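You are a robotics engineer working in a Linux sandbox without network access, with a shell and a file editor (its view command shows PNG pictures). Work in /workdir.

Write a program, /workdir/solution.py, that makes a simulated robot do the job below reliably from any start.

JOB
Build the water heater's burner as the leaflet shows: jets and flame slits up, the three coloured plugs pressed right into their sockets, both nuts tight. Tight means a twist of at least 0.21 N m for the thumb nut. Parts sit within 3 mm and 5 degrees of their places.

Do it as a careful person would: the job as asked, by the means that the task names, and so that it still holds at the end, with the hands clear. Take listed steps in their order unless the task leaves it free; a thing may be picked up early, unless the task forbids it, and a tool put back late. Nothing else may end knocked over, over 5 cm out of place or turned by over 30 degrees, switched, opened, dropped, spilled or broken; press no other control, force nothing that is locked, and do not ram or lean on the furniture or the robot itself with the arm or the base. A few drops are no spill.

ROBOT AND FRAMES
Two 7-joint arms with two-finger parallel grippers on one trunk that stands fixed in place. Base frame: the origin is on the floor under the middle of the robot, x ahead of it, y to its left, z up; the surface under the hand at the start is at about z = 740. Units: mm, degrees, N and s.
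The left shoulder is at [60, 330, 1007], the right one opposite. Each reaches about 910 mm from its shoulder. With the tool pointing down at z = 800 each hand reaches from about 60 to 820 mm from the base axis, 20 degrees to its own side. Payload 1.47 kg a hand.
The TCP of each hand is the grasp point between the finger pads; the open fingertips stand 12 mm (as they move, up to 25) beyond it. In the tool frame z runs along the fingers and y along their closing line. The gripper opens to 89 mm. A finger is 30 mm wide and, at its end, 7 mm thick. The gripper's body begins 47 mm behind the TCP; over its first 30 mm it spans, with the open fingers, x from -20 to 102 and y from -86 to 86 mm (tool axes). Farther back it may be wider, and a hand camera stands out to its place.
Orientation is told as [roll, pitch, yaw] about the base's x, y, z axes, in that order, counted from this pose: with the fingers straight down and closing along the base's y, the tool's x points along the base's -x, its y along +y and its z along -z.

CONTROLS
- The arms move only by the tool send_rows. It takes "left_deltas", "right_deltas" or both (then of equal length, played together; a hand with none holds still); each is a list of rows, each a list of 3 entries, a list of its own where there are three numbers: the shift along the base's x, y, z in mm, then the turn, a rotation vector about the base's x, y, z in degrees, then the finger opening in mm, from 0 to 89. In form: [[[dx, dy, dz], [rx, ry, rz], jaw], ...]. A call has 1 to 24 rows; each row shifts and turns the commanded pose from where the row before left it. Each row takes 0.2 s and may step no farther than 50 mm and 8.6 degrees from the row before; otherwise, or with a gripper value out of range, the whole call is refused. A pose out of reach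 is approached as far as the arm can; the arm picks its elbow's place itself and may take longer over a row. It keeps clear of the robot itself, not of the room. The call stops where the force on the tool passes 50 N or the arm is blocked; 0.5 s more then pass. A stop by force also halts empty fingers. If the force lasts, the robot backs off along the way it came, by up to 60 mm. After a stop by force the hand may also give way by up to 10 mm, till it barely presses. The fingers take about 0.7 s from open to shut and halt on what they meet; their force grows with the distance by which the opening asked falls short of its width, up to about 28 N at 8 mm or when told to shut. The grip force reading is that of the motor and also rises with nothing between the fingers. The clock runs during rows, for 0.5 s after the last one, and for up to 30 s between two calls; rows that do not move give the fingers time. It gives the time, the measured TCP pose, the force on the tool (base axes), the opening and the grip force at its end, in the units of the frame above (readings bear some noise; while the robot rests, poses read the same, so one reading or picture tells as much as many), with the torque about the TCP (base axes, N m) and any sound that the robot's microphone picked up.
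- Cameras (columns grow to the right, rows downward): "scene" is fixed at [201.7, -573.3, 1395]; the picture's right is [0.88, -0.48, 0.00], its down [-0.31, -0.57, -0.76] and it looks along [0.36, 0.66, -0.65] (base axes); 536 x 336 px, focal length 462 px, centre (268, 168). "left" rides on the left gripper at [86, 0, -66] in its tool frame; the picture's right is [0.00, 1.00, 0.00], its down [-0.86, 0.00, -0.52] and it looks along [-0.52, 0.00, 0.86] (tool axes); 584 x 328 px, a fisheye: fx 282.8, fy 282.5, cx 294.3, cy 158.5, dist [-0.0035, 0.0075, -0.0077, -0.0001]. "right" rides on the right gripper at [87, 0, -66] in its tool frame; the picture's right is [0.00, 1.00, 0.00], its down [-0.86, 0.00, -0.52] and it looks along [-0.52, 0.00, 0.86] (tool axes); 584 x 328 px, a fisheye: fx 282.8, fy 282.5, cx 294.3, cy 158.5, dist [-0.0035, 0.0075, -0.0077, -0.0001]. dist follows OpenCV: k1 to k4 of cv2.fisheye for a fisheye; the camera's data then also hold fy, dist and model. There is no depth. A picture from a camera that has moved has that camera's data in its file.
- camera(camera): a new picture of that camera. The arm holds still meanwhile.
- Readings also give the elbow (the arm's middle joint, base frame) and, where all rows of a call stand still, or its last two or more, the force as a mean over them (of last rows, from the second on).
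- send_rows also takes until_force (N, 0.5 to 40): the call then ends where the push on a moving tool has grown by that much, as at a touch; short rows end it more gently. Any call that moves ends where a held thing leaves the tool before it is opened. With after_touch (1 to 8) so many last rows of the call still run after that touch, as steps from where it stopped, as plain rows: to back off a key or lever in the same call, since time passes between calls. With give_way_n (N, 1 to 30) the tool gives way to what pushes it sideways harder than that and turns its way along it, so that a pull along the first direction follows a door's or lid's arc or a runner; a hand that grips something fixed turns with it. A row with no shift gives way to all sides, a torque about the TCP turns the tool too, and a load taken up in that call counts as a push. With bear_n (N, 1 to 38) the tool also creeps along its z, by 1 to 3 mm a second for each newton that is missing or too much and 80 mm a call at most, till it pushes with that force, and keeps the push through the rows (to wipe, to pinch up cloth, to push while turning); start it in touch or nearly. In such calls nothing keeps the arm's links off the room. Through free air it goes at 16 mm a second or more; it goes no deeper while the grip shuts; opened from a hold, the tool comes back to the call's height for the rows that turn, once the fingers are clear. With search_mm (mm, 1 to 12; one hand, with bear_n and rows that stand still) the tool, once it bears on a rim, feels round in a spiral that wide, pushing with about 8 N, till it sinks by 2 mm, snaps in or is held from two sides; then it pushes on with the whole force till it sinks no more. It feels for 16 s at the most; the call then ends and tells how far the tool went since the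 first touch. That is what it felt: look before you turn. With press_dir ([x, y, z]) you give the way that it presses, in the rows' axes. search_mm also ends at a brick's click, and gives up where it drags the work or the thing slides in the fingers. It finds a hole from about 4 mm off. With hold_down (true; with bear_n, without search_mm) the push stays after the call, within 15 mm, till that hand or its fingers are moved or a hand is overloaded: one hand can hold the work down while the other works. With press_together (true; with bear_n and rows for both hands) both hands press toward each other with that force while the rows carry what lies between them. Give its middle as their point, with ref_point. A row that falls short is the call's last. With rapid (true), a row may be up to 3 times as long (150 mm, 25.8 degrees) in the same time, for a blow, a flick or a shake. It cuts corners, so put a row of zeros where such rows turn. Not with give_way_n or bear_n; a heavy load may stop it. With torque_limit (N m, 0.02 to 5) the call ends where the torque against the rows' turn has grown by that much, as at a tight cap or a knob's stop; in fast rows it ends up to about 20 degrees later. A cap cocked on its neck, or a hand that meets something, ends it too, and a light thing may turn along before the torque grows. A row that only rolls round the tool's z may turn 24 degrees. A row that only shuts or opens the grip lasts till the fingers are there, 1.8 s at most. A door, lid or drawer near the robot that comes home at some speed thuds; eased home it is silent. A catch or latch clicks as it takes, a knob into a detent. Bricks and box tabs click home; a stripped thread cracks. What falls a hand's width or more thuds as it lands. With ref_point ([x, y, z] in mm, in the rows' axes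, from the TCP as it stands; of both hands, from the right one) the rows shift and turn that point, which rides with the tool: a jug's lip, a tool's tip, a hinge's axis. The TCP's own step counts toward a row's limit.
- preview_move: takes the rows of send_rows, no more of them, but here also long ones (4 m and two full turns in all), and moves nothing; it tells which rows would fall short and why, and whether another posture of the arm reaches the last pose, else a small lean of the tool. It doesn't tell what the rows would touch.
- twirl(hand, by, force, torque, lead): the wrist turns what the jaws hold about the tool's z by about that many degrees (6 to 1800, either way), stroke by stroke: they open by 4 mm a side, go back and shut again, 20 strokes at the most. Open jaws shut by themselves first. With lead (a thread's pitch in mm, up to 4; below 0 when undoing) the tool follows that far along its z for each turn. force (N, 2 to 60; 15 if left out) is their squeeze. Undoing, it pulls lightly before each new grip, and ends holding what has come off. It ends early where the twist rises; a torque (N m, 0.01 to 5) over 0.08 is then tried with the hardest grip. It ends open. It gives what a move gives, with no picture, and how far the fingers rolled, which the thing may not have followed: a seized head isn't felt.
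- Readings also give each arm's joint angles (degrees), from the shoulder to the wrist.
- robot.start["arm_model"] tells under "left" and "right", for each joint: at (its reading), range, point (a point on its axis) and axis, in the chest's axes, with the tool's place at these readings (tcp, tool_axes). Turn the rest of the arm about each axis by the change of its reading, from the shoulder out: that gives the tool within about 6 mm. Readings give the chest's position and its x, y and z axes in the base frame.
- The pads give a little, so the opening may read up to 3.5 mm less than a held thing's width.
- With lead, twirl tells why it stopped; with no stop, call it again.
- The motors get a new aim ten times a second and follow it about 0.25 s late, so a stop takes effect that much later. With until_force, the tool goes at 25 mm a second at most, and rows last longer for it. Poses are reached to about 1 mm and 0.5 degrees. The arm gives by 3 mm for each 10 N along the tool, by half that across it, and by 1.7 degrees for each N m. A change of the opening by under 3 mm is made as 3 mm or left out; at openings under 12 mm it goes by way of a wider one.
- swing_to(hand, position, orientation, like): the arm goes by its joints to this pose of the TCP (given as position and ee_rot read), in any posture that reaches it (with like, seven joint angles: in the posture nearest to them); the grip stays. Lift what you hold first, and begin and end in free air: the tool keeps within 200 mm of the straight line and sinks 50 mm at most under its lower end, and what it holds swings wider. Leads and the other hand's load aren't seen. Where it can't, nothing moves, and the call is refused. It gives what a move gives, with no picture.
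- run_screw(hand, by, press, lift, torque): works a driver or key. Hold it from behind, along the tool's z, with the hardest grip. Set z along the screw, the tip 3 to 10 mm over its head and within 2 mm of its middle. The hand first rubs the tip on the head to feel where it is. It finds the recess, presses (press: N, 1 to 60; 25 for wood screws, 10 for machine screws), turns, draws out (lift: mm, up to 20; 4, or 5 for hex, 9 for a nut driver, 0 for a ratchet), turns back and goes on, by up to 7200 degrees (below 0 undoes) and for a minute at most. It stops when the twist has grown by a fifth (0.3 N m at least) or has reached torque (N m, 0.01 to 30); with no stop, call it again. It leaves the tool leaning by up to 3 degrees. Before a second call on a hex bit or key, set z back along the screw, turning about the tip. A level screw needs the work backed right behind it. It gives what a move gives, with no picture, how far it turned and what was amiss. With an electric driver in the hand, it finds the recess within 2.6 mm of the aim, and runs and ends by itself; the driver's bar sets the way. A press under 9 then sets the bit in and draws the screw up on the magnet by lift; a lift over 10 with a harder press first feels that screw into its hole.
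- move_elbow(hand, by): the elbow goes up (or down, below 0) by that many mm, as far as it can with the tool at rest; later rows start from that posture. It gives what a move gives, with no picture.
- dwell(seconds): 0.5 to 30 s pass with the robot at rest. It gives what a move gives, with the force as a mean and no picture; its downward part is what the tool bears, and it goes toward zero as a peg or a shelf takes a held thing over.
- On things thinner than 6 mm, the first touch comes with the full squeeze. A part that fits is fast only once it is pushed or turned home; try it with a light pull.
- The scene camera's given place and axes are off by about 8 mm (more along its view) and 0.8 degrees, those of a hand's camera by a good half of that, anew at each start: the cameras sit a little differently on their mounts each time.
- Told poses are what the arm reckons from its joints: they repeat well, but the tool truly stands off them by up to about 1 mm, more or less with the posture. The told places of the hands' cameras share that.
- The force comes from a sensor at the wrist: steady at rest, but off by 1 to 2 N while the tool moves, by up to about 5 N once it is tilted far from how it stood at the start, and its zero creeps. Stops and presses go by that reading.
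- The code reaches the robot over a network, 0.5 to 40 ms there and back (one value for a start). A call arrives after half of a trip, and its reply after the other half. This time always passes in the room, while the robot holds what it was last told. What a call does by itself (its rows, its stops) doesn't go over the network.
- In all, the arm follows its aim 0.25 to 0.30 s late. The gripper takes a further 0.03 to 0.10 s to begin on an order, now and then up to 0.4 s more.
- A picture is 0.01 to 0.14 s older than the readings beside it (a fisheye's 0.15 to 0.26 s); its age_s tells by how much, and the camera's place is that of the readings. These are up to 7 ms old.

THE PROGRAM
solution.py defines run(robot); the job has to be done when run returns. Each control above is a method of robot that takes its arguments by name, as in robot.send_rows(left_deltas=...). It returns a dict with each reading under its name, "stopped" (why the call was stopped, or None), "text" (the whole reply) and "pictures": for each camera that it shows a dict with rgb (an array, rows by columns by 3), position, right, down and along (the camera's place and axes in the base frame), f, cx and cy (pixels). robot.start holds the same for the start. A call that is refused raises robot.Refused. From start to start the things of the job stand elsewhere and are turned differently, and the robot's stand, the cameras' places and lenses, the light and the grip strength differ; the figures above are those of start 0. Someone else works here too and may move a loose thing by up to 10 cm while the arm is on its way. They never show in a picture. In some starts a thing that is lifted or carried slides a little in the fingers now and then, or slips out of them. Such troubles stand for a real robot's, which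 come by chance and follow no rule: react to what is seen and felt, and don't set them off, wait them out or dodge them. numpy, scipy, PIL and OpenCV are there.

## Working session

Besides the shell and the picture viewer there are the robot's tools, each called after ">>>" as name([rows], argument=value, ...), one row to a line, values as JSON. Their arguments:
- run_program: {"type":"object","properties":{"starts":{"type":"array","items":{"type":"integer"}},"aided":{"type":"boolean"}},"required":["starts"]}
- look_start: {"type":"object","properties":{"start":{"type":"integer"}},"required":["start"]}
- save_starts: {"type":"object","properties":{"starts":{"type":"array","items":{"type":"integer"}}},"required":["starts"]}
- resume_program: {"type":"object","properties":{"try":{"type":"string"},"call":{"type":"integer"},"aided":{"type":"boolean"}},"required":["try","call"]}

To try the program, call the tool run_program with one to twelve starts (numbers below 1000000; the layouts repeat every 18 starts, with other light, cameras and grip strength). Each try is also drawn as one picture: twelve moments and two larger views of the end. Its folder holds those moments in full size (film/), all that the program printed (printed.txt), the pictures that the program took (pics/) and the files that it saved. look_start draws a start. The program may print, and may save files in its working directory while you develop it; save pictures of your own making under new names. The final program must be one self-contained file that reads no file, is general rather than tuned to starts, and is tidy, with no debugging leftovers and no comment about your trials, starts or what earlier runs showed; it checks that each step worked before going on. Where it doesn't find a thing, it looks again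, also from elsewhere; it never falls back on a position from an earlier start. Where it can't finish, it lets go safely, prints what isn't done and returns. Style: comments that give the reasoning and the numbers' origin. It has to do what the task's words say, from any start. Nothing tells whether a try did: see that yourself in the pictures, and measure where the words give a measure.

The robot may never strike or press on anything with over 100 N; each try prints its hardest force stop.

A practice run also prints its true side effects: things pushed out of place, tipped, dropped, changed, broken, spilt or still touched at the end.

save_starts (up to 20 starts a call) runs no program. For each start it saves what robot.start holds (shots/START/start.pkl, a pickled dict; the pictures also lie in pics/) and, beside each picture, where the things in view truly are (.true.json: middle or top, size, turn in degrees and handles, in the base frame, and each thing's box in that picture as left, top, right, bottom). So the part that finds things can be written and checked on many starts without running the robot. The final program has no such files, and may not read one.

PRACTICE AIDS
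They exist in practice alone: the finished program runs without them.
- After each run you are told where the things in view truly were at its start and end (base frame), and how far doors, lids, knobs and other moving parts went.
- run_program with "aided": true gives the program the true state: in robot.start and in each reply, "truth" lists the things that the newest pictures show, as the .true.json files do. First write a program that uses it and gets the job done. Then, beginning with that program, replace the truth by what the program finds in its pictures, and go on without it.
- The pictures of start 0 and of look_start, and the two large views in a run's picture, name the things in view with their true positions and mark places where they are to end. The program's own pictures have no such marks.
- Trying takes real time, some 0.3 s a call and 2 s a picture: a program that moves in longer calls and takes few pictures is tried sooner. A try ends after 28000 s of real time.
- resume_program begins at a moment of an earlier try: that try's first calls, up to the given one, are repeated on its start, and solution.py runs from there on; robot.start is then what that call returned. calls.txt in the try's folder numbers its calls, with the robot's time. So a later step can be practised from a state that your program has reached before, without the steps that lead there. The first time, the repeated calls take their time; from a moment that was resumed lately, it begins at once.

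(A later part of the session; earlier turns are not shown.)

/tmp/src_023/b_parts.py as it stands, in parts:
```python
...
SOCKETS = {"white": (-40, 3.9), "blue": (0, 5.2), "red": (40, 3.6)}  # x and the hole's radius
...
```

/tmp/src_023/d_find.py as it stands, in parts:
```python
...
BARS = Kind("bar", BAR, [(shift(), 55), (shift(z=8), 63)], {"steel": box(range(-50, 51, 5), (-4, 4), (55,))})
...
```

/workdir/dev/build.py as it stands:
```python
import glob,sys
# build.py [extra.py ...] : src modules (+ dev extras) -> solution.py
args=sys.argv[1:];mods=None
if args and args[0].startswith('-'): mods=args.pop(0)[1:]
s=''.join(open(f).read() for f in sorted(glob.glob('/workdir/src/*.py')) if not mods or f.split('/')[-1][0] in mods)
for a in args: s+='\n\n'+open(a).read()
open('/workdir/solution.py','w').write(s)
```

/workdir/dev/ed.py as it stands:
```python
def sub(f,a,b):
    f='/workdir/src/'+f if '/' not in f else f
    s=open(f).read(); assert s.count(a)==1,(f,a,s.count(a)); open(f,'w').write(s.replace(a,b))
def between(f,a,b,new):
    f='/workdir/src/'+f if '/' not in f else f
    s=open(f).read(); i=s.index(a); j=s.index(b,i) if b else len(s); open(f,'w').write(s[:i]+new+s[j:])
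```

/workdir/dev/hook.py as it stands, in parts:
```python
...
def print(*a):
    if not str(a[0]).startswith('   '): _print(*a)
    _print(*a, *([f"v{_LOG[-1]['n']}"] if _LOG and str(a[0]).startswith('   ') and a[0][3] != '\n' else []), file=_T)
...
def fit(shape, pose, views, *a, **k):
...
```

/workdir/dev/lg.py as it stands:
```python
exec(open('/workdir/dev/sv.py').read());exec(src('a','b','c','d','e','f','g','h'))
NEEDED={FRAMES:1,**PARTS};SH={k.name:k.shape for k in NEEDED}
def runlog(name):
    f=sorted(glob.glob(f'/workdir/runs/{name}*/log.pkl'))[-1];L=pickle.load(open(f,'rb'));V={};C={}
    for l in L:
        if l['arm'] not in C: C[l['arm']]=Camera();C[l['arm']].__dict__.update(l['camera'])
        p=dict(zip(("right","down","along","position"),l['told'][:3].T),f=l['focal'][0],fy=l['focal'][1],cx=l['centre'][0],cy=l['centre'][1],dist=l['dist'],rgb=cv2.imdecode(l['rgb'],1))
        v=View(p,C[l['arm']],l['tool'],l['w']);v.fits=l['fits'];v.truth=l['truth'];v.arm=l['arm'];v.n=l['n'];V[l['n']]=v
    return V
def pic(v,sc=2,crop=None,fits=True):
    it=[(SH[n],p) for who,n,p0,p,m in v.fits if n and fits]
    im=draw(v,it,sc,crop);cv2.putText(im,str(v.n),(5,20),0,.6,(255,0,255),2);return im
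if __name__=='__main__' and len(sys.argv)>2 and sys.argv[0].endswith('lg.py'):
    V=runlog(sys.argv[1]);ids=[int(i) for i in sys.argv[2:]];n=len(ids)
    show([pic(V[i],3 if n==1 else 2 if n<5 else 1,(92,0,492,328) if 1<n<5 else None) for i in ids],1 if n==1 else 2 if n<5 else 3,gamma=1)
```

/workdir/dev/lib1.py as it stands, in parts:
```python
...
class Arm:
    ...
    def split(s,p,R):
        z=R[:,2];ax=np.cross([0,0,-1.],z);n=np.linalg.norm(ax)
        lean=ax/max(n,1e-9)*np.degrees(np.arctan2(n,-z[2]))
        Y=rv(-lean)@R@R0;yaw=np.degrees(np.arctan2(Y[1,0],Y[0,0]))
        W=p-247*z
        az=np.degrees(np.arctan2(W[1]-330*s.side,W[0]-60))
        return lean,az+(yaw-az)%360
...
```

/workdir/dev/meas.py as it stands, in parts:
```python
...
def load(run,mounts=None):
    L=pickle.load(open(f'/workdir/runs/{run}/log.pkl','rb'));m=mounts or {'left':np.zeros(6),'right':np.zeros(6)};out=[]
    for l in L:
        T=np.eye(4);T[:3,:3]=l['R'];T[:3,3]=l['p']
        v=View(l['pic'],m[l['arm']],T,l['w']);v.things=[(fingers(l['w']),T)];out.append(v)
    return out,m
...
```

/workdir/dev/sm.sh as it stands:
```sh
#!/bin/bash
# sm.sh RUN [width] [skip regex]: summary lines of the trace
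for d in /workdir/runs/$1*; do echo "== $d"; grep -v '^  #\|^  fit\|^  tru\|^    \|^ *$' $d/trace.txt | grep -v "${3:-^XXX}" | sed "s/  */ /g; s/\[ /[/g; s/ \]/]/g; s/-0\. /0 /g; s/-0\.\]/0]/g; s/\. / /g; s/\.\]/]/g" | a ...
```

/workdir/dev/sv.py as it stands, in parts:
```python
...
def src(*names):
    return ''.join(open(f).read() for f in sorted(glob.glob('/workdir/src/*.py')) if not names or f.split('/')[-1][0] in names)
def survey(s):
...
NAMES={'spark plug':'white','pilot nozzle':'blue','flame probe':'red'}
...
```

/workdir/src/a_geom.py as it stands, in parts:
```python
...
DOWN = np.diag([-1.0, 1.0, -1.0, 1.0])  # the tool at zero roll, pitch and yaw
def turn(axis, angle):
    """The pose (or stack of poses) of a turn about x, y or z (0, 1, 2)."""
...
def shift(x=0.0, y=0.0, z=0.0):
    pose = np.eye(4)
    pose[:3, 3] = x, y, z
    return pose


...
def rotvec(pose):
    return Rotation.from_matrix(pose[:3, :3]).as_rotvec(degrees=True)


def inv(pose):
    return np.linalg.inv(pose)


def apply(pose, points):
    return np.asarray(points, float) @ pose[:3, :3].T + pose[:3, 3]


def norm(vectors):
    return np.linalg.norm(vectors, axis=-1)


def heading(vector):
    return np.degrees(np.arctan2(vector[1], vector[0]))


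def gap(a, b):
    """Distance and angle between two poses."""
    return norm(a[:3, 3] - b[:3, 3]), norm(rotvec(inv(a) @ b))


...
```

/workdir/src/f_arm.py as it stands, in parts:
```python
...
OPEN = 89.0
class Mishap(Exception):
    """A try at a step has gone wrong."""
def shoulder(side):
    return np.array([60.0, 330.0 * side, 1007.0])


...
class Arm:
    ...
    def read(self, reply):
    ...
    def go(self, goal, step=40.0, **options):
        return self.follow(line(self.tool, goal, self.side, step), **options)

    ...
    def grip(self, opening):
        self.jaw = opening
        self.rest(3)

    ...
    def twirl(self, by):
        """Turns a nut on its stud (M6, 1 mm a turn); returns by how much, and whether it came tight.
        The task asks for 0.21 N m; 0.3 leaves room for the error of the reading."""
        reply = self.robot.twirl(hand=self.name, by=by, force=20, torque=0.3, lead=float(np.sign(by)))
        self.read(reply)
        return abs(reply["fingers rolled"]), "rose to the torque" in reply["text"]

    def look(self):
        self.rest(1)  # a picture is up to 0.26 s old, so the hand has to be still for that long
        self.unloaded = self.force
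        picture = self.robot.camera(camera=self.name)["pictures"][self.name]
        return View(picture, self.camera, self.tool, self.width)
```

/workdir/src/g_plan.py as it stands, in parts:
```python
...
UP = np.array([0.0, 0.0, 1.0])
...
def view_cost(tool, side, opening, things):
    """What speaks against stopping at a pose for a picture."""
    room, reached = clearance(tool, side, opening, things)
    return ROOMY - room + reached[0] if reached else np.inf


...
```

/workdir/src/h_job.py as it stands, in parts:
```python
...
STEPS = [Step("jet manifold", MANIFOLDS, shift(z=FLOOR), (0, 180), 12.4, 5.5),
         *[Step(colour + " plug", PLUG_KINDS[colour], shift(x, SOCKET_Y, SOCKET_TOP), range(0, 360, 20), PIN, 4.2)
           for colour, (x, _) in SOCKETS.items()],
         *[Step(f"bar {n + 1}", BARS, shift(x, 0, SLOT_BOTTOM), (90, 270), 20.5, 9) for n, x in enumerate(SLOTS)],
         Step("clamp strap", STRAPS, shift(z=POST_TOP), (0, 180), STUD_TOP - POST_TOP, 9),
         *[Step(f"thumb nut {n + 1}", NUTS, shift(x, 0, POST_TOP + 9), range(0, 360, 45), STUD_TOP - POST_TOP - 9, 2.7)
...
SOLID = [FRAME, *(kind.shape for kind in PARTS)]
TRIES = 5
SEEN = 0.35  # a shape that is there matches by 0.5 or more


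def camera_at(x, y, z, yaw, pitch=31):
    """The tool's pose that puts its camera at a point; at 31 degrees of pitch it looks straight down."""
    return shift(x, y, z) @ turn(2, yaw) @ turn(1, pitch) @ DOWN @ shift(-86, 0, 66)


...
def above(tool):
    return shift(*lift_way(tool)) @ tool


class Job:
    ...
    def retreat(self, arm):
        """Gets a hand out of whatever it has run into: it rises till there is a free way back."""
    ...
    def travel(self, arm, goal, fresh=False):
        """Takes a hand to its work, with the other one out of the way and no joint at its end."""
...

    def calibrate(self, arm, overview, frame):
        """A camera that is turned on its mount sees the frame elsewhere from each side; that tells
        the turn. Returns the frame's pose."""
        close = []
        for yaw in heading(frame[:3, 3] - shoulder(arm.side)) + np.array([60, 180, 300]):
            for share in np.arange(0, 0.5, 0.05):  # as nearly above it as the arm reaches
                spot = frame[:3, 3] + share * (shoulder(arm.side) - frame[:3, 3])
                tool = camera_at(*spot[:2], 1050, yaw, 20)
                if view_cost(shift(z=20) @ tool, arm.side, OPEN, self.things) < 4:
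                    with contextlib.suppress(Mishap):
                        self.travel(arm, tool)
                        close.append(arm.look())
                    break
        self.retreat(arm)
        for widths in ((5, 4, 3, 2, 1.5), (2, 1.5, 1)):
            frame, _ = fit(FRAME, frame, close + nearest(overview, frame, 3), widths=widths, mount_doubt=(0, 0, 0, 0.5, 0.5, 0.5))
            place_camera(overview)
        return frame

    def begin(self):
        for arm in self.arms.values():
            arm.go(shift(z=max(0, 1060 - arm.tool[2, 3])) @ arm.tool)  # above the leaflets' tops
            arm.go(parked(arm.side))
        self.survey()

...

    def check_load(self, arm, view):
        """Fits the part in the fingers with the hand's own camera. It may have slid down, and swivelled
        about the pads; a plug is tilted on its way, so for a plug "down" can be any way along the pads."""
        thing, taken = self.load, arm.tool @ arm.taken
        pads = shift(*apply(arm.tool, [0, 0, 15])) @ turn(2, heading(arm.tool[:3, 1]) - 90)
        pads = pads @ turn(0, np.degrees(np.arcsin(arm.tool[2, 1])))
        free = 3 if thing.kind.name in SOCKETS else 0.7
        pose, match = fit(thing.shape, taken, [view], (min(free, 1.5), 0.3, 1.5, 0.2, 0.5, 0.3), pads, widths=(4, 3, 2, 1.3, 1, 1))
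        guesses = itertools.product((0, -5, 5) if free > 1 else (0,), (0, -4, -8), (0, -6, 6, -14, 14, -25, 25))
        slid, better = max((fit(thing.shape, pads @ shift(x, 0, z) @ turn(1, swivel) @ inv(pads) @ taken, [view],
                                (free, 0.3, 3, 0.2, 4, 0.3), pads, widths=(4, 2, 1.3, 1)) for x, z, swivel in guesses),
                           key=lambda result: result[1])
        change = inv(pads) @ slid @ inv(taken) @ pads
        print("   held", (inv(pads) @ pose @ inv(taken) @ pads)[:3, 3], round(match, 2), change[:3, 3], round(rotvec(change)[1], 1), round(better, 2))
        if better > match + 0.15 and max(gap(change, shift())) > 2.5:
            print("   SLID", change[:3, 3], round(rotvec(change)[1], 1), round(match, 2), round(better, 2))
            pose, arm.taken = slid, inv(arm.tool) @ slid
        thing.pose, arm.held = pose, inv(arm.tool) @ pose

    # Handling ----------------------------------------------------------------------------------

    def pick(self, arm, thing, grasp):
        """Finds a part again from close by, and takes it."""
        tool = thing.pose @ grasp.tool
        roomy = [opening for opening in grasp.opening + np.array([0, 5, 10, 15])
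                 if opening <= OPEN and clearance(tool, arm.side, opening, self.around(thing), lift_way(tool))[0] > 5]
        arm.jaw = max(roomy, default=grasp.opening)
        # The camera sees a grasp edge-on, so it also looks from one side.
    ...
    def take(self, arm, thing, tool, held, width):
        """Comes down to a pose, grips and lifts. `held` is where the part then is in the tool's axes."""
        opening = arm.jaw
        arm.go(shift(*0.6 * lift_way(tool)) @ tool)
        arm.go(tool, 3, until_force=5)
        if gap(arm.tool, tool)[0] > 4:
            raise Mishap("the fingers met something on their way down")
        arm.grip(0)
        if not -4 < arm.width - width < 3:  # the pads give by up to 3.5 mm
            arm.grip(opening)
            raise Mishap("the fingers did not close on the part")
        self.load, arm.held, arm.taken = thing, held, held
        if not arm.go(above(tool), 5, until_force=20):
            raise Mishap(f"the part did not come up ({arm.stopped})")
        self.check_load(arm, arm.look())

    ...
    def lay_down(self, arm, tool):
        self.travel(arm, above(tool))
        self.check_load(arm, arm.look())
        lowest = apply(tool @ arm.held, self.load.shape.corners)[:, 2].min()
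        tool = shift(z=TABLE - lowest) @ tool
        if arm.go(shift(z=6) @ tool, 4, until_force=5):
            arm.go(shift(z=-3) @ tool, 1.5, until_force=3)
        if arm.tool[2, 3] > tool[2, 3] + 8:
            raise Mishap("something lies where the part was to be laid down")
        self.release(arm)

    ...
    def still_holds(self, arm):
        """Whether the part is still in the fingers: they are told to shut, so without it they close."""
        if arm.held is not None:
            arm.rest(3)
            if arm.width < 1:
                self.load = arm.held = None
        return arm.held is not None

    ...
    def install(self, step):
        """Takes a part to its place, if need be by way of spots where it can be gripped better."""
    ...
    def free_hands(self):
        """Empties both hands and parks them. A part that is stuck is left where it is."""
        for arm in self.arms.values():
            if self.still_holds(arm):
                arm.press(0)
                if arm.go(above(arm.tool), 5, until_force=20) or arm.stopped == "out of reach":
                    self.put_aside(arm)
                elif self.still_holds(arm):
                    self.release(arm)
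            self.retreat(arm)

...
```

View /tmp/b.png

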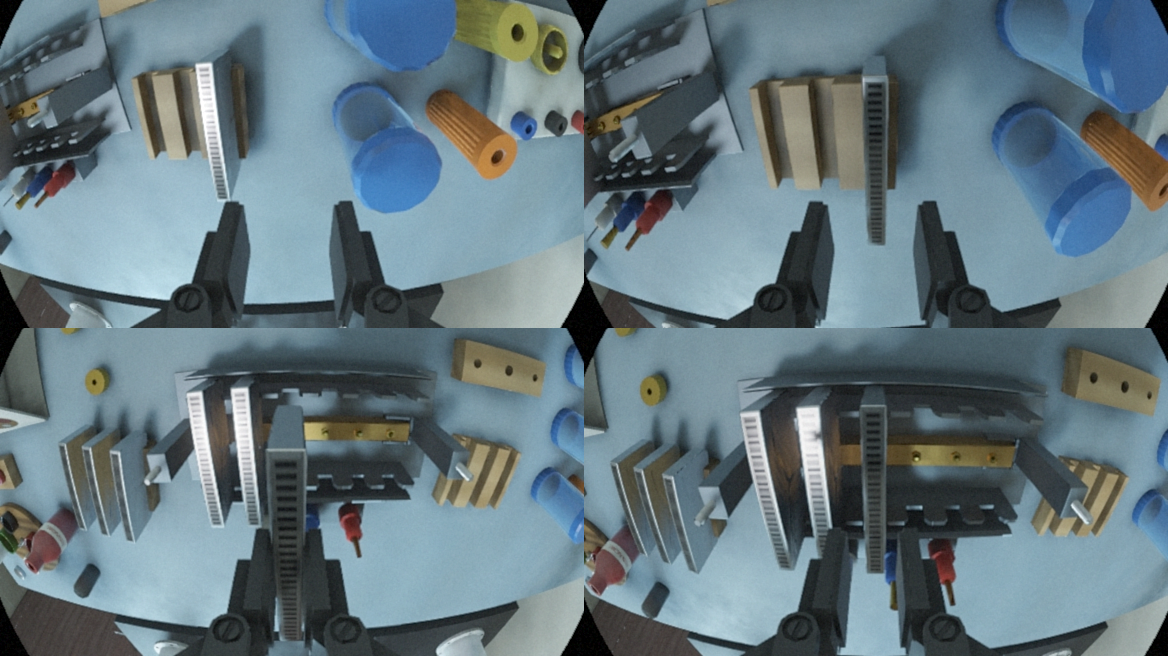

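```bash
cd /workdir && export OPENBLAS_NUM_THREADS=1 && python3 - <<'E'
import pickle,re
L=pickle.load(open('runs/025_start17/log.pkl','rb'))
for n in (711,784,880):
    l=min(L,key=lambda l:abs(l['n']-n));tr=l['truth'];tr=tr['things'] if isinstance(tr,dict) else tr
    print(n,[t for t in tr if 'nut' in t['name']])
E
grep -A1 "until_force': 20" runs/025_start12/trace.txt | grep -v '^--' | sed 's/  */ /g' | awk 'NR%2==0' | sed 's/.*-> //' | cut -c1-90; grep -i -m3 "undo\|'by': -1800" -A1 runs/025_start11/trace.txt | sed 's/  */ /g' | cut -c1-700
```

```text
711 [{'name': 'thumb nut', 'centre': [618.0, 138.0, 747.0], 'size': [28.0, 28.0, 14.0], 'yaw': 123.0, 'tilt': 0, 'foot_top_z': [740.0, 754.0]}, {'name': 'thumb nut', 'centre': [532.0, -3.0, 843.0], 'size': [28.0, 28.0, 14.0], 'yaw': -25.0, 'tilt': 0, 'foot_top_z': [836.0, 850.0]}]
784 [{'name': 'thumb nut', 'centre': [569.0, 119.0, 747.0], 'size': [28.0, 28.0, 14.0], 'yaw': 85.0, 'tilt': 180, 'foot_top_z': [740.0, 754.0]}, {'name': 'thumb nut', 'centre': [532.0, -3.0, 843.0], 'size': [28.0, 28.0, 14.0], 'yaw': -25.0, 'tilt': 0, 'foot_top_z': [836.0, 850.0]}]
880 [{'name': 'thumb nut', 'centre': [542.0, -220.0, 758.0], 'size': [28.0, 28.0, 14.0], 'yaw': -176.0, 'tilt': 138, 'foot_top_z': [741.0, 775.0]}, {'name': 'thumb nut', 'centre': [532.0, -3.0, 843.0], 'size': [28.0, 28.0, 14.0], 'yaw': -25.0, 'tilt': 0, 'foot_top_z': [836.0, 850.0]}]
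p[682.8 42.5 824.7] F[-0.5 0.1 -1.3] T[-0.03, -0.08, 0.02] w18.0 
p[756.6 -92.3 820.3] F[0.1 0.1 0.2] T[-0.02, 0.03, 0.0] w14.8 
p[368.2 175.3 819. ] F[-0.3 0.4 -0.4] T[-0.02, 0.0, -0.02] w14.8 
p[388.3 -30.8 819.9] F[-0.2 0.1 -0.3] T[0.0, 0.0, -0.02] w14.8 
p[ 713.2 -211.7 817.1] F[-0.1 0.3 0.1] T[-0.04, -0.01, -0.01] w14.8 
p[362.9 -82.6 819.4] F[-0.7 0.6 -0.2] T[-0.06, -0.09, 0.13] w14.8 
p[ 527. -116.1 864.7] F[ 0.2 -0.4 -0.9] T[0.05, 0.02, 0.0] w12.0 
p[ 522.2 -149.7 865.8] F[ 0.5 -0.7 -1. ] T[0.11, 0.07, 0.0] w12.0 
p[ 520.4 -183.8 865.5] F[-0.1 0.3 -0.8] T[-0.05, -0.02, -0.01] w12.0 
p[526. 229.7 864.5] F[ 0.6 -0.4 -1.2] T[0.05, 0.09, 0.0] w12.0 
p[531.4 262.9 865. ] F[ 0.5 -0.7 -0.6] T[0.1, 0.08, 0.01] w12.0 
p[538.6 295.8 865.7] F[ 0.6 -0.6 -1. ] T[0.09, 0.1, 0.01] w12.0 
p[739. 111.6 828.5] F[ 0.5 -0.5 -1.6] T[0.13, 0.08, 0.0] w22.0 
p[637.3 263.6 817.3] F[ 0.7 -0.5 -1. ] T[0.07, 0.09, 0.0] w27.6 
p[709.7 290.4 818.4] F[ 0.2 -0.7 -0.6] T[0.11, 0.02, 0.01] w26.0 
 #612 l twirl n0 d j {'hand': 'left', 'by': -1800, 'force': 20, 'torque': 0.3, 'lead': -1.0} -> p[559.3 -78. 872. ] F[-0.3 0.6 -0.6] T[-0.1, -0.08, -0.03] w39.2 q[ 53 40 -19 77 13 63 166]
 fingers rolled: -941.0 | strokes: 7
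 #613 l twirl n0 d j {'hand': 'left', 'by': -1800, 'force': 20, 'torque': 0.3, 'lead': -1.0} -> p[559.5 -77.9 872.5] F[ 0. 0.6 -0.5] T[-0.1, -0.03, -0.02] w39.5 the twist at the wrist rose to the torque asked for q[31 39 11 78 -8 62 8]
 fingers rolled: -8.0 | strokes: 2 | stopped: the twist at the wrist rose to the torque asked for
--
 #705 l twirl n0 d j {'hand': 'left', 'by': -1800, 'force': 20, 'torque': 0.3, 'lead': -1.0} -> p[561.2 -76.2 869.3] F[-0.2 0.4 -0.5] T[-0.09, -0.05, -0.04] w39.2 the twist at the wrist rose to the torque asked for q[37 39 2 77 -1 62 24]
 fingers rolled: -1.0 | strokes: 2 | stopped: the twist at the wrist rose to the torque asked for
```

```bash
cd /workdir && export OPENBLAS_NUM_THREADS=1 && cp -r src /tmp/src_025 && cat > dev/t_held.py <<'E'
exec(open('/workdir/dev/lg.py').read().split("if __name__")[0])
import os
TN={'bar':'burner bar','nut':'thumb nut','strap':'clamp strap','manifold':'jet manifold',**{v:k for k,v in NAMES.items()}}
def cases(run):
    V=runlog(run);out=[];g=None
    for n in sorted(V):
        v=V[n]
        if any(f[0]=='pick' for f in v.fits): g=[];out.append(g)
        f=[f for f in v.fits if f[0]=='check_load']
        if f and g is not None and v.opening>1 and v.truth:
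            tr=v.truth['things'] if isinstance(v.truth,dict) else v.truth
            name=f[0][1];sh=SH[name];mid=(sh.corners.min(0)+sh.corners.max(0))/2
            ts=[np.array(t['centre']) for t in tr if t['name']==TN[name]]
            if not ts: continue
            c=min(ts,key=lambda c:norm(c-apply(f[0][2],mid)))
            if norm(c-apply(f[0][2],mid))<20: g.append((v,name,inv(v.tool)@f[0][2],mid,c))
    return [g for g in out if g]
def est(v,shape,held,plumb):
    taken=v.tool@held
    pads = shift(*apply(v.tool, [0, 0, 15])) @ turn(2, heading(v.tool[:3, 1]) - 90)
    pads = pads @ turn(0, np.degrees(np.arcsin(v.tool[2, 1])))
    ups=[UP, v.tool[:3,:3]@plumb]
    ups=[u-(u@v.tool[:3,1])*v.tool[:3,1] for u in ups]
    turned=ups[0]@ups[1]<0.9
    ways=[ups[0]]+([ups[1],(ups[0]+ups[1])/norm(ups[0]+ups[1])] if turned else [])
    d=(1.5 if turned else .7,0.3,1.5,0.2,0.5,0.3)
    r=[fit(shape,taken,[v],d,pads,widths=(4,3,2,1.3,1,1))]
    r+=[fit(shape,shift(*-k*w)@taken,[v],d,pads,widths=(2,1.3,1,1)) for w in ways for k in (3,6,9)]
    return r
if __name__=='__main__':
    R=[]
    for d in sorted(sum([glob.glob(f'/workdir/runs/{a}*/log.pkl') for a in sys.argv[2:]],[])):
        run=d.split('/')[-2]
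        for g in cases(run+'/../'+run) :
            held=g[0][2];plumb=g[0][0].tool[2,:3]
            for v,name,_,mid,c in g:
                r=est(v,SH[name],held,plumb)
                R.append((run,v.n,name,c-apply(v.tool@held,mid),[(apply(p,mid)-apply(v.tool@held,mid),m) for p,m in r]))
    pickle.dump(R,open(sys.argv[1],'wb'))
E
sed -i "s#glob.glob(f'/workdir/runs/{name}\*/log.pkl'))\[-1\]#glob.glob(f'/workdir/runs/{name}/log.pkl') or glob.glob(f'/workdir/runs/{name}*/log.pkl'))[-1]#" dev/lg.py && grep -n "def runlog" -A1 dev/lg.py | cut -c1-200 && sed -i "s#cases(run+'/../'+run)#cases(run)#" dev/t_held.py
(time python3 dev/t_held.py /tmp/h1.pkl 025) 2>&1 | tail -5 & (python3 dev/t_held.py /tmp/h2.pkl 022 023 2>&1 | tail -3); wait
```

```text
3:def runlog(name):
4-    f=sorted(glob.glob(f'/workdir/runs/{name}/log.pkl') or glob.glob(f'/workdir/runs/{name}*/log.pkl'))[-1];L=pickle.load(open(f,'rb'));V={};C={}

real	0m25.191s
user	0m23.838s
sys	0m0.940s
```

```bash
cd /workdir && cat > /tmp/e.py <<'E'
import pickle,numpy as np
np.set_printoptions(precision=1,suppress=True)
R=pickle.load(open('/tmp/h1.pkl','rb'))+pickle.load(open('/tmp/h2.pkl','rb'))
print(len(R))
import collections
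for name in sorted({r[2] for r in R}):
    m=[r[4][0][1] for r in R if r[2]==name];print(name,len(m),'match pct5/50',np.percentile(m,(5,50)).round(2).tolist())
for run,n,name,t,fs in R:
    b=max(fs[1:],key=lambda f:f[1]);a=fs[0]
    gain=b[1]-a[1];far=np.linalg.norm(b[0]-a[0])>2
    if t[2]<-2.6 or np.linalg.norm(t)>3.5 or (gain>0.06 and far): print(run[2:],n,name,'true',t,'| first',a[0],round(a[1],2),'| best',b[0],round(b[1],2),'*' if gain>.1 and far else '')
E
python3 /tmp/e.py | sed 's/  */ /g; s/\[ /[/g' | cut -c1-130 | head -90
```

```text
847
bar 345 match pct5/50 [0.4, 0.56]
blue 87 match pct5/50 [0.42, 0.67]
manifold 69 match pct5/50 [0.4, 0.55]
nut 104 match pct5/50 [0.46, 0.63]
red 84 match pct5/50 [0.42, 0.63]
strap 60 match pct5/50 [0.28, 0.63]
white 98 match pct5/50 [0.25, 0.54]
5_start10 105 manifold true [0. 0.9 -1.4] | first [0.4 -0.2 -1.1] 0.52 | best [0.3 0.9 -3.9] 0.62 
5_start10 478 bar true [0.8 0.6 -0.1] | first [-0. 0.1 -0.1] 0.59 | best [-0.1 0.2 -2.9] 0.67 
5_start11 339 bar true [-1.9 -2.9 2.3] | first [-0.2 0.4 0.5] 0.36 | best [0.4 0.4 -5.5] 0.35 
5_start11 406 bar true [-1.4 -1.3 1.1] | first [-0.3 0.3 -0.3] 0.52 | best [-0.2 0.7 -2.3] 0.67 *
5_start11 462 bar true [0.6 1.4 1.5] | first [-0.2 0.2 -0.8] 0.46 | best [-0.5 -0.5 -5.3] 0.56 
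5_start11 494 bar true [0.6 1.6 0.2] | first [0. 0.4 -1.6] 0.44 | best [-0.3 -0.2 -6.3] 0.55 *
5_start12 102 manifold true [0.3 0.3 0.9] | first [0.2 0.2 -0.3] 0.44 | best [0.2 0.5 -2.9] 0.51 
5_start12 353 bar true [0.2 0.3 0.7] | first [-0.5 -0. -1.1] 0.55 | best [-1.2 -0.1 -3.6] 0.62 
5_start12 356 bar true [-0.3 -0.5 -1.5] | first [-1.1 -0.2 -2.7] 0.63 | best [-1.5 -0.1 -5.7] 0.74 *
5_start12 391 bar true [1. -0.2 0.8] | first [0. -0.4 -1.3] 0.61 | best [-0.4 -0.3 -4.7] 0.71 
5_start13 347 bar true [0.1 -0.1 1.1] | first [-0.2 -0. 0.8] 0.39 | best [-0.5 0. -9. ] 0.47 
5_start14 106 manifold true [-0.2 -0.1 -0.4] | first [-0.3 0.2 -0.7] 0.34 | best [-0.2 0.3 -3.9] 0.43 
5_start14 365 bar true [-0.4 0.1 -0.4] | first [-0.5 -0. -0.2] 0.4 | best [-0.3 -0. -9.3] 0.48 
5_start15 135 white true [1.5 -1.9 -0.3] | first [0.1 -0.2 -0.5] 0.13 | best [-0.1 0.4 -5.2] 0.31 *
5_start15 495 strap true [0.7 -3.2 2.4] | first [0.2 -0.6 2.4] 0.65 | best [0.2 0.6 1.7] 0.62 
5_start15 499 strap true [0.1 1.9 -0. ] | first [-0.2 -0.6 -0.8] 0.31 | best [-0.1 -0.4 -3.5] 0.38 
5_start16 103 manifold true [-0.4 0.8 0. ] | first [-0.5 -0.1 -1.7] 0.46 | best [-0.5 -0.6 -3.8] 0.57 *
5_start16 106 manifold true [-0. 0.6 -4. ] | first [-0.4 0.3 -3.8] 0.47 | best [-0.2 -0.1 -6.4] 0.52 
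5_start16 430 bar true [2.1 0.1 0.4] | first [-0.4 0.2 -2. ] 0.57 | best [-0.3 0.2 -5.9] 0.66 
5_start16 433 bar true [1.8 0.2 -3.7] | first [0.5 -0. 0.6] 0.59 | best [0.7 -0. -4. ] 0.66 
5_start16 436 bar true [0.6 0. -3.7] | first [0.1 -0.1 -1.3] 0.59 | best [-0.3 0. -4.6] 0.66 
5_start16 497 strap true [0.6 -0.2 0.7] | first [-0.2 0.2 0.1] 0.28 | best [0.3 -0.4 -4. ] 0.34 
5_start16 522 strap true [0.1 -0.7 -0.3] | first [-0.2 0.2 0.8] 0.25 | best [0. -1.2 -3.5] 0.42 *
5_start17 103 manifold true [0.1 -0.6 -0.6] | first [-0.4 -0.3 -1.3] 0.4 | best [-0.8 -0.5 -5.5] 0.48 
5_start17 452 bar true [0.2 -0.6 0.5] | first [-0.3 0.1 -0.3] 0.5 | best [-0.7 0. -6.2] 0.59 
5_start17 518 bar true [1.5 -0.3 -6. ] | first [-0. -0. -1.5] 0.55 | best [0.1 0. -6.6] 0.58 
5_start17 521 bar true [0.8 -0.7 -5.4] | first [-0.1 0.1 -1.3] 0.56 | best [0.3 -0. -5.9] 0.68 *
5_start17 790 nut true [2.2 -0.2 -0.3] | first [-0. 0. -0.1] 0.2 | best [0. 0.1 -3.6] 0.32 *
5_start7 204 blue true [0.2 3. -2.1] | first [-0.2 1.4 -0.7] 0.69 | best [-0.1 2.1 -0.6] 0.7 
5_start7 207 blue true [0.5 3. -2.3] | first [-0.3 1.2 -0.5] 0.68 | best [-0.1 1.9 -0.5] 0.68 
5_start7 439 bar true [1. -0.6 8.8] | first [-0.3 -0.3 -0.3] 0.62 | best [-0.4 -0.3 -1.6] 0.6 
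5_start7 442 bar true [1.6 -0.5 9.1] | first [-0. -0.3 -0.3] 0.61 | best [-0.2 -0.3 -1.8] 0.58 
5_start7 445 bar true [1.4 0.3 8.6] | first [-0.1 -0.2 -0.3] 0.63 | best [-0.2 -0.2 -1.7] 0.62 
5_start8 481 red true [-0.1 -0.1 -0.4] | first [-0.4 -0.9 -0.5] 0.44 | best [-0.8 -9.4 0.3] 0.52 
2_start0 98 manifold true [-0.1 0.5 0. ] | first [-0.3 0.1 -0. ] 0.44 | best [-0.3 -0.2 -3.7] 0.59 *
2_start0 122 white true [2.1 2.7 1.7] | first [0.7 1.5 0.1] 0.41 | best [-0.2 -0. -8.8] 0.37 
2_start0 141 white true [-1.1 1. -3.2] | first [-0.7 -0. -2.7] 0.37 | best [-0.9 0.2 -2.8] 0.39 
2_start0 306 bar true [3.7 -0.4 2.6] | first [0.9 -0.1 1.3] 0.52 | best [0.2 -0.3 -3. ] 0.56 
2_start0 309 bar true [3.3 -0.4 2.5] | first [0.8 -0. 1. ] 0.54 | best [0.7 -0. -2.8] 0.72 *
2_start0 315 bar true [1. 2.7 2.5] | first [-0.2 0.2 -1.7] 0.6 | best [-0.3 -0.1 -3. ] 0.63 
2_start0 365 bar true [3. -0.7 0.5] | first [1. -0.1 -0.4] 0.58 | best [0.1 0.1 -5.3] 0.69 *
2_start0 485 strap true [-1.7 2. 2.4] | first [-1.9 0.1 1.4] 0.81 | best [3.4 -0.1 -6. ] 0.63 
2_start1 316 bar true [2.7 -0.3 8.6] | first [0.1 -0.1 0.7] 0.39 | best [0.3 -0.3 -6. ] 0.36 
2_start1 319 bar true [2.2 0.3 7.7] | first [0.3 0. 0.7] 0.43 | best [-0.2 -0.1 -1. ] 0.39 
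2_start1 322 bar true [2.1 -1.1 8.4] | first [0. 0. 1.2] 0.48 | best [-0.7 0.1 -1.3] 0.47 
2_start1 325 bar true [2.4 -0.6 8.4] | first [-0.3 0.1 -1.1] 0.52 | best [-0.2 -0. -3.7] 0.39 
2_start1 450 bar true [-0.3 -0.1 1.5] | first [-0.4 -0.1 0.5] 0.47 | best [-1.1 -0. -2.9] 0.55 
2_start1 456 bar true [0.3 -0.4 1.2] | first [0.3 0.1 -0.2] 0.55 | best [-0.3 0.4 -2.6] 0.63 
2_start1 494 bar true [0.8 1.3 -3.6] | first [0.1 0.2 -1.5] 0.63 | best [-0.3 0.3 -3.5] 0.63 
2_start2 394 bar true [3.5 -0.2 8.3] | first [0.3 -0.2 0. ] 0.44 | best [-0.4 0.3 -2.6] 0.34 
2_start2 397 bar true [4.2 0.2 7.8] | first [0.2 -0.2 0.8] 0.38 | best [0. 0.1 -6.3] 0.28 
2_start2 400 bar true [0.6 -2.7 7. ] | first [-0. -0.9 0.7] 0.53 | best [0. -0.6 -2. ] 0.46 
2_start2 403 bar true [0.9 -3.2 6.9] | first [0. -0.8 0.9] 0.55 | best [0. -0.6 -1.8] 0.49 
2_start2 431 bar true [0.1 0.3 1.6] | first [0.1 -0.2 -1. ] 0.37 | best [-0.1 -0.3 -3.7] 0.45 
2_start2 466 bar true [3.6 0.1 7.7] | first [0.5 -0.1 0.2] 0.42 | best [0.1 -0.2 -1.3] 0.4 
2_start2 469 bar true [3.9 0.5 7.8] | first [0.4 0.3 -0.3] 0.38 | best [-0.2 0.2 -2.7] 0.36 
2_start2 472 bar true [1.2 -3.6 4.9] | first [0. -0.9 -1.6] 0.57 | best [-0. -0.5 -3. ] 0.55 
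2_start2 475 bar true [0.7 -2.5 4.6] | first [-0.2 -1. -1.3] 0.55 | best [-0.3 -0.7 -2.7] 0.55 
2_start2 501 bar true [4.7 1.7 8.3] | first [-0.3 0.2 1. ] 0.36 | best [0.7 0. -6.5] 0.33 
2_start2 504 bar true [4.5 1.6 8. ] | first [-0.2 -0.4 1.1] 0.34 | best [0.4 0.2 -5.4] 0.32 
2_start2 507 bar true [0.4 -4.8 7.6] | first [0.1 -0.2 0.9] 0.28 | best [-0.3 -0.9 -5.7] 0.36 
2_start2 510 bar true [0.9 -5.4 7.7] | first [0.3 -0.3 0.6] 0.31 | best [-0.1 -0.7 -6.4] 0.36 
2_start2 534 bar true [5.3 2.2 9. ] | first [0.3 0.4 0.7] 0.31 | best [0.8 0. -8.8] 0.37 
2_start2 537 bar true [5.5 1.7 8.6] | first [0.5 0.5 0.8] 0.32 | best [0. -0. -6.5] 0.33 
2_start2 540 bar true [1. -6. 8.1] | first [-0.1 -0. -0.6] 0.25 | best [-0. -0. -3.3] 0.33 
2_start2 543 bar true [1.3 -6.3 8. ] | first [-0.2 -0.4 -0.3] 0.3 | best [0.1 -0.8 -8.5] 0.32 
2_start3 350 bar true [2.6 0.7 8.1] | first [0.2 -0.1 1. ] 0.41 | best [1. 0.2 -2.3] 0.39 
2_start3 353 bar true [2.7 0.1 8. ] | first [0.8 0.1 1.2] 0.5 | best [1.1 0.2 -2.5] 0.41 
2_start3 356 bar true [-0.2 2.2 8.8] | first [0.1 0.7 0.5] 0.47 | best [0.1 0.5 -2.2] 0.46 
2_start3 359 bar true [-0.7 2.3 8.6] | first [0.1 0.3 0.4] 0.47 | best [0. 0.4 -2.2] 0.42 
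2_start3 463 bar true [4.2 2.1 10.1] | first [0.7 0.1 0. ] 0.48 | best [0.2 0. -1.7] 0.43 
2_start3 466 bar true [4.9 1.1 10. ] | first [0.5 0.1 -0.3] 0.44 | best [0. 0.1 -1.9] 0.43 
2_start3 469 bar true [-0.8 4.6 9.7] | first [-0.3 0.5 0.1] 0.43 | best [-0.3 -0.1 -3.1] 0.4 
2_start3 472 bar true [-0.9 4.9 9.6] | first [0.1 0.5 0.3] 0.48 | best [0.1 -0. -1.4] 0.44 
3_start11 96 manifold true [-0.4 -0.7 0.4] | first [-0.2 -0. -1.3] 0.43 | best [-0.5 0.6 -4.6] 0.61 *
3_start11 99 manifold true [0.6 0.3 0.6] | first [-0.5 -0.3 -1. ] 0.47 | best [-0.7 0.1 -4.9] 0.62 *
3_start11 102 manifold true [0.3 -0.2 0.2] | first [-0.2 -0.1 -0.7] 0.54 | best [-0.4 0.1 -3.1] 0.62 
3_start5 125 white true [-1.2 4.2 0.3] | first [-0.4 -0. 1.5] 0.27 | best [0.1 -0.3 -3.3] 0.21 
3_start5 128 white true [-3.5 -1.6 -0.2] | first [-0. -0.5 1.4] 0.38 | best [0.1 -0.1 -2.3] 0.25 
3_start5 317 bar true [0.3 -0.4 0.1] | first [0. 0.1 -0. ] 0.62 | best [-0.3 0.7 -3.6] 0.71 
3_start5 372 bar true [-0.6 0.1 0.3] | first [-0.2 -0.1 -0.6] 0.52 | best [-1. 0.1 -3.1] 0.6 
3_start5 404 bar true [-0.3 0.9 -3.7] | first [-0.7 -0.3 -1.4] 0.72 | best [-0.6 -0.5 -3.6] 0.65 
```

```bash
cd /workdir && grep -H "^   pick" runs/02[35]*/trace.txt | sed 's/[][]/ /g' | awk '{if ($5>3||$5<-3) print}' | sed 's/  */ /g'; echo; grep -h "touch" runs/025*/trace.txt | awk '{print int($3==""?$2:$2)}' | sort -n | uniq -c | tr '\n' ' '; dev/sm.sh 025_start7 400 held | sed -n 6,12p
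```

```text
runs/023_start6/trace.txt: pick 0.8 0.7 -4.1 13.0 0.55 0.69 v231
runs/023_start9/trace.txt: pick -1.9 -0.3 -4.3 13.2 0.41 0.71 v119
runs/023_start9/trace.txt: pick -1.9 2.3 -6.3 0.0 0.33 0.33 v641
runs/025_start7/trace.txt: pick -0.7 -2. -6. 0.2 0.46 v433
runs/025_start8/trace.txt: pick -0.4 -1. -4. 13.3 0.51 v122
runs/025_start8/trace.txt: pick -0. -0.5 -5.2 13.1 0.46 v203

      2 -3       1 -2       6 -1      56 0       7 1       2 2       3 3       6 4      25 5      13 6       8 7       3 8       7 9       3 10       5 11       6 12      11 13      19 14       3 20 red plug | pick [0.1 0 -1.1] 0.1 0.54 v241 | SLID [9 0.1 -6.5] -15.6 0.41 0.58 v251 | pick [-7.9 1.6 0] 0.9 0.19 v265
red plug: the part is not where it was | survey 2 [0.8 1.8] 0.63 v321 | stock [('red', [386, 199, 748])] v321 | pick [-0.5 -2 -0.2] 0.1 0.53 v330 | touch 4.9 v343
bar 1 | pick [0.5 -3.6 0.7] 0.2 0.46 v374 | touch 0.3 v386 | confirm [-0.1 0.6 0.9] [0.7 -0.1 -0.1] 0.68 v395
bar 2 | pick [0.7 -2.2 -0.2] 0.4 0.56 v404 | touch 0.2 v416 | confirm [0.7 0 1.3] [0.2 -0.4 0.4] 0.65 v426
bar 3 | pick [-0.7 -2 -6] 0.2 0.46 v433 | touch -3.7 v445 | confirm [1 0.6 0.9] [0.3 -0.3 -0.3] 0.68 v458
bar 4 | pick [-0.9 0 -0.3] 0.2 0.5 v465 | touch 0.2 v477 | confirm [0.3 0.2 1.1] [-0.2 -0.3 -0.2] 0.75 v489
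bar 5 | pick [0.4 -0.8 0.2] 0.0 0.53 v495 | touch -0.0 v507 | confirm [0.3 0.5 1.2] [0.2 -0.3 -0.3] 0.75 v521
```

```bash
cd /workdir && cat dev/ed.py && python3 - <<'E'
exec(open('dev/ed.py').read())
between('h_job.py','    def check_load(self, arm, view):','    # Handling ---','''    def check_load(self, arm, view):
        """Sees to it that the part is still in the fingers, and fits it with the hand's own camera. The
        pads hold it square, but it may have slid along them; a plug is tilted, so that can be any way."""
        if not self.still_holds(arm):
            raise Mishap("the part has slipped out of the fingers")
        thing, taken = self.load, arm.tool @ arm.taken
        pads = shift(*apply(arm.tool, [0, 0, 15])) @ turn(2, heading(arm.tool[:3, 1]) - 90)
        pads = pads @ turn(0, np.degrees(np.arcsin(arm.tool[2, 1])))
        doubt = (1.5 if thing.kind.name in SOCKETS else 0.7, 0.3, 1.5, 0.2, 0.5, 0.3)
        thing.pose, match = fit(thing.shape, taken, [view], doubt, pads, widths=(4, 3, 2, 1.3, 1, 1))
        print("   held", (inv(pads) @ thing.pose @ inv(taken) @ pads)[:3, 3], round(match, 2))
        arm.held = inv(arm.tool) @ thing.pose

''')
sub('h_job.py','''        if not arm.go(above(tool), 5, until_force=20):
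            raise Mishap(f"the part did not come up ({arm.stopped})")''','''        if not arm.go(above(tool), 5, until_force=TUG):
            raise Mishap(f"the part did not come up ({arm.stopped})")''')
sub('h_job.py','if arm.go(above(arm.tool), 5, until_force=20) or','if arm.go(above(arm.tool), 5, until_force=TUG) or')
sub('h_job.py','TRIES = 5\n','TRIES = 5\nTUG = 6.0  # newtons: no part weighs over 2, and the frame would come up at about 13\n')
sub('h_job.py','tool[2, 3] + 8:','tool[2, 3] + 12:  # more than it can have slid')
between('h_job.py','    def calibrate(self, arm, overview, frame):','        for widths in ((5, 4, 3, 2, 1.5)','''    def look_round(self, arm, point, tool, yaws):
        """Pictures of a point from several sides, counted from its bearing. `tool` is the tool's pose from
        the point; where the arm cannot be there, it stays higher or nearer its shoulder."""
        arm.jaw, views = OPEN, []
        inward = (shoulder(arm.side) - point) * [1, 1, 0]
        ways = sorted(itertools.product(np.arange(0, 0.5, 0.05), range(0, 121, 30)), key=lambda way: 600 * way[0] + way[1])
        for yaw in heading(-inward) + np.array(yaws):
            for share, rise in ways:
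                pose = shift(*point + share * inward + rise * UP) @ turn(2, yaw) @ tool
                if max(view_cost(shift(z=z) @ pose, arm.side, OPEN, self.things) for z in (0, 20)) < 4:
                    with contextlib.suppress(Mishap):
                        self.travel(arm, pose)
                        views.append(arm.look())
                    break
        self.retreat(arm)
        return views

    def calibrate(self, arm, overview, frame):
        """A camera that is turned on its mount sees the frame elsewhere from each side; that tells
        the turn. Returns the frame's pose."""
        close = self.look_round(arm, frame[:3, 3], camera_at(0, 0, 310, 0, 20), (60, 180, 300))
''')
sub('f_arm.py','''        The task asks for 0.21 N m; 0.3 leaves room for the error of the reading."""
        reply = self.robot.twirl(hand=self.name, by=by, force=20, torque=0.3, lead=float(np.sign(by)))''','''        The task asks for 0.21 N m; 0.3 leaves room for the error of the reading. Undoing takes more."""
        force, torque = (20, 0.3) if by > 0 else (60, 1.0)
        reply = self.robot.twirl(hand=self.name, by=by, force=force, torque=torque, lead=float(np.sign(by)))''')
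E
cat > dev/x_drops.py <<'E'
# practice only: opens the fingers at a random moment of the carry, and records where the part lands
_D = dict(left=None, rng=None)
_follow = Arm.follow
def _follow2(self, poses, **o):
    if _D['left'] is None or self.held is None or self.jaw != 0 or gap(self.tool, poses[-1])[0] < 2:
        return _follow(self, poses, **o)
    if o.get('until_force') in (7, 3): _D['left'] = None; return _follow(self, poses, **o)
    k = _D['left']
    if k >= len(poses):
        _D['left'] -= len(poses); return _follow(self, poses, **o)
    _D['left'] = None
    batch = (poses + poses[-1:] * 2)[:k + 2]
    if len(batch) > 24: _follow(self, batch[:-4], **o); k -= len(batch) - 4; batch = batch[-4:]
    rows = [[(b[:3, 3] - a[:3, 3]).tolist(), rotvec(b @ inv(a)).tolist(), float(min(self.width + 8, 89) if i >= k else 0)] for i, (a, b) in enumerate(zip([self.tool] + batch, batch))]
    self.read(self.robot.send_rows(**{self.name + "_deltas": rows}, **o))
    self.grip(0); self.stopped = 'dropped on purpose'; _D['at'] = self.tool[:3, 3].copy()
    print('   DROP at', self.tool[:3, 3].round())
    return False
Arm.follow = _follow2
E
cat > dev/x_collect.py <<'E'
def run(robot):
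    rng = np.random.default_rng(int(robot.start['pictures']['scene']['rgb'].sum()))
    job = Job(robot); job.begin(); data = []
    TN = {'bar': 'burner bar', 'nut': 'thumb nut', 'strap': 'clamp strap', 'manifold': 'jet manifold', 'white': 'spark plug', 'blue': 'pilot nozzle', 'red': 'flame probe'}
    def truths(n0):
        T = {}
        for l in _LOG:
            if l['n'] >= n0:
                for t in (l['truth']['things'] if isinstance(l['truth'], dict) else l['truth']): T[t['name'], tuple(t['centre'])] = t
        return list(T.values())
    for step in STEPS:
        job.step = step; job.misses = []; print("   \n" + step.name); _D['at'] = None
        _D['left'] = int(rng.integers(6, 36)) if rng.random() < (0.35 if step.kind is BARS else 0.55) else None
        before = [t.pose for t in job.things if t.kind is step.kind]
        try: job.install(step); continue
        except Mishap as m: print('   ', m)
        finally: _D['left'] = None
        job.free_hands(); n0 = robot.n; job.survey(); n1 = robot.n
        if _D['at'] is None: continue
        ts = [t for t in truths(n0) if t['name'] == TN[step.kind.name]]
        mid = (step.kind.shape.corners.min(0) + step.kind.shape.corners.max(0)) / 2
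        ts.sort(key=lambda t: -min(norm(apply(p, mid) - t['centre']) for p in before))
        t = ts[0] if ts else None
        print('   LANDED', t and (t['centre'], t['tilt'], t['foot_top_z'], apply(inv(job.frame.pose), t['centre']).round()))
        point = np.array(t['centre'] if t else _D['at'] * [1, 1, 0] + [0, 0, 760])
        job.look_round(job.arms[1 if point[1] > 0 else -1], point, shift(60, 0, 110) @ DOWN @ turn(2, 180), (45, 135, 225, 315))
        data.append(dict(step=step.name, kind=step.kind.name, n=(n0, n1, robot.n), at=_D['at'], truth=t, frame=job.frame.pose, place=step.places,
                         things=[(x.kind and x.kind.name, x.shape.solids, x.pose, x in job.built) for x in job.things]))
        pickle.dump(data, open('drops.pkl', 'wb'))
E
python3 - <<'E'
exec(open('/workdir/dev/sv.py').read());exec(src('a','b','c','d','e','f','g','h'))
print(apply(camera_at(0,0,310,0,20),[86,0,-66]), apply(DOWN,[86,0,-66]), apply(shift(60, 0, 110) @ DOWN @ turn(2, 180),[86,0,-66]))
E
```

```text
def sub(f,a,b):
    f='/workdir/src/'+f if '/' not in f else f
    s=open(f).read(); assert s.count(a)==1,(f,a,s.count(a)); open(f,'w').write(s.replace(a,b))
def between(f,a,b,new):
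    f='/workdir/src/'+f if '/' not in f else f
    s=open(f).read(); i=s.index(a); j=s.index(b,i) if b else len(s); open(f,'w').write(s[:i]+new+s[j:])
[  0.   0. 310.] [-86.   0.  66.] [146.   0. 176.]
```

```bash
cd /workdir && sed -i 's/shift(60, 0, 110) @ DOWN @ turn(2, 180)/shift(-60, 0, 110) @ DOWN/' dev/x_collect.py && python3 dev/build.py dev/x_drops.py dev/x_collect.py dev/hook.py && python3 -c "import solution"
```

```text
(no output)
```

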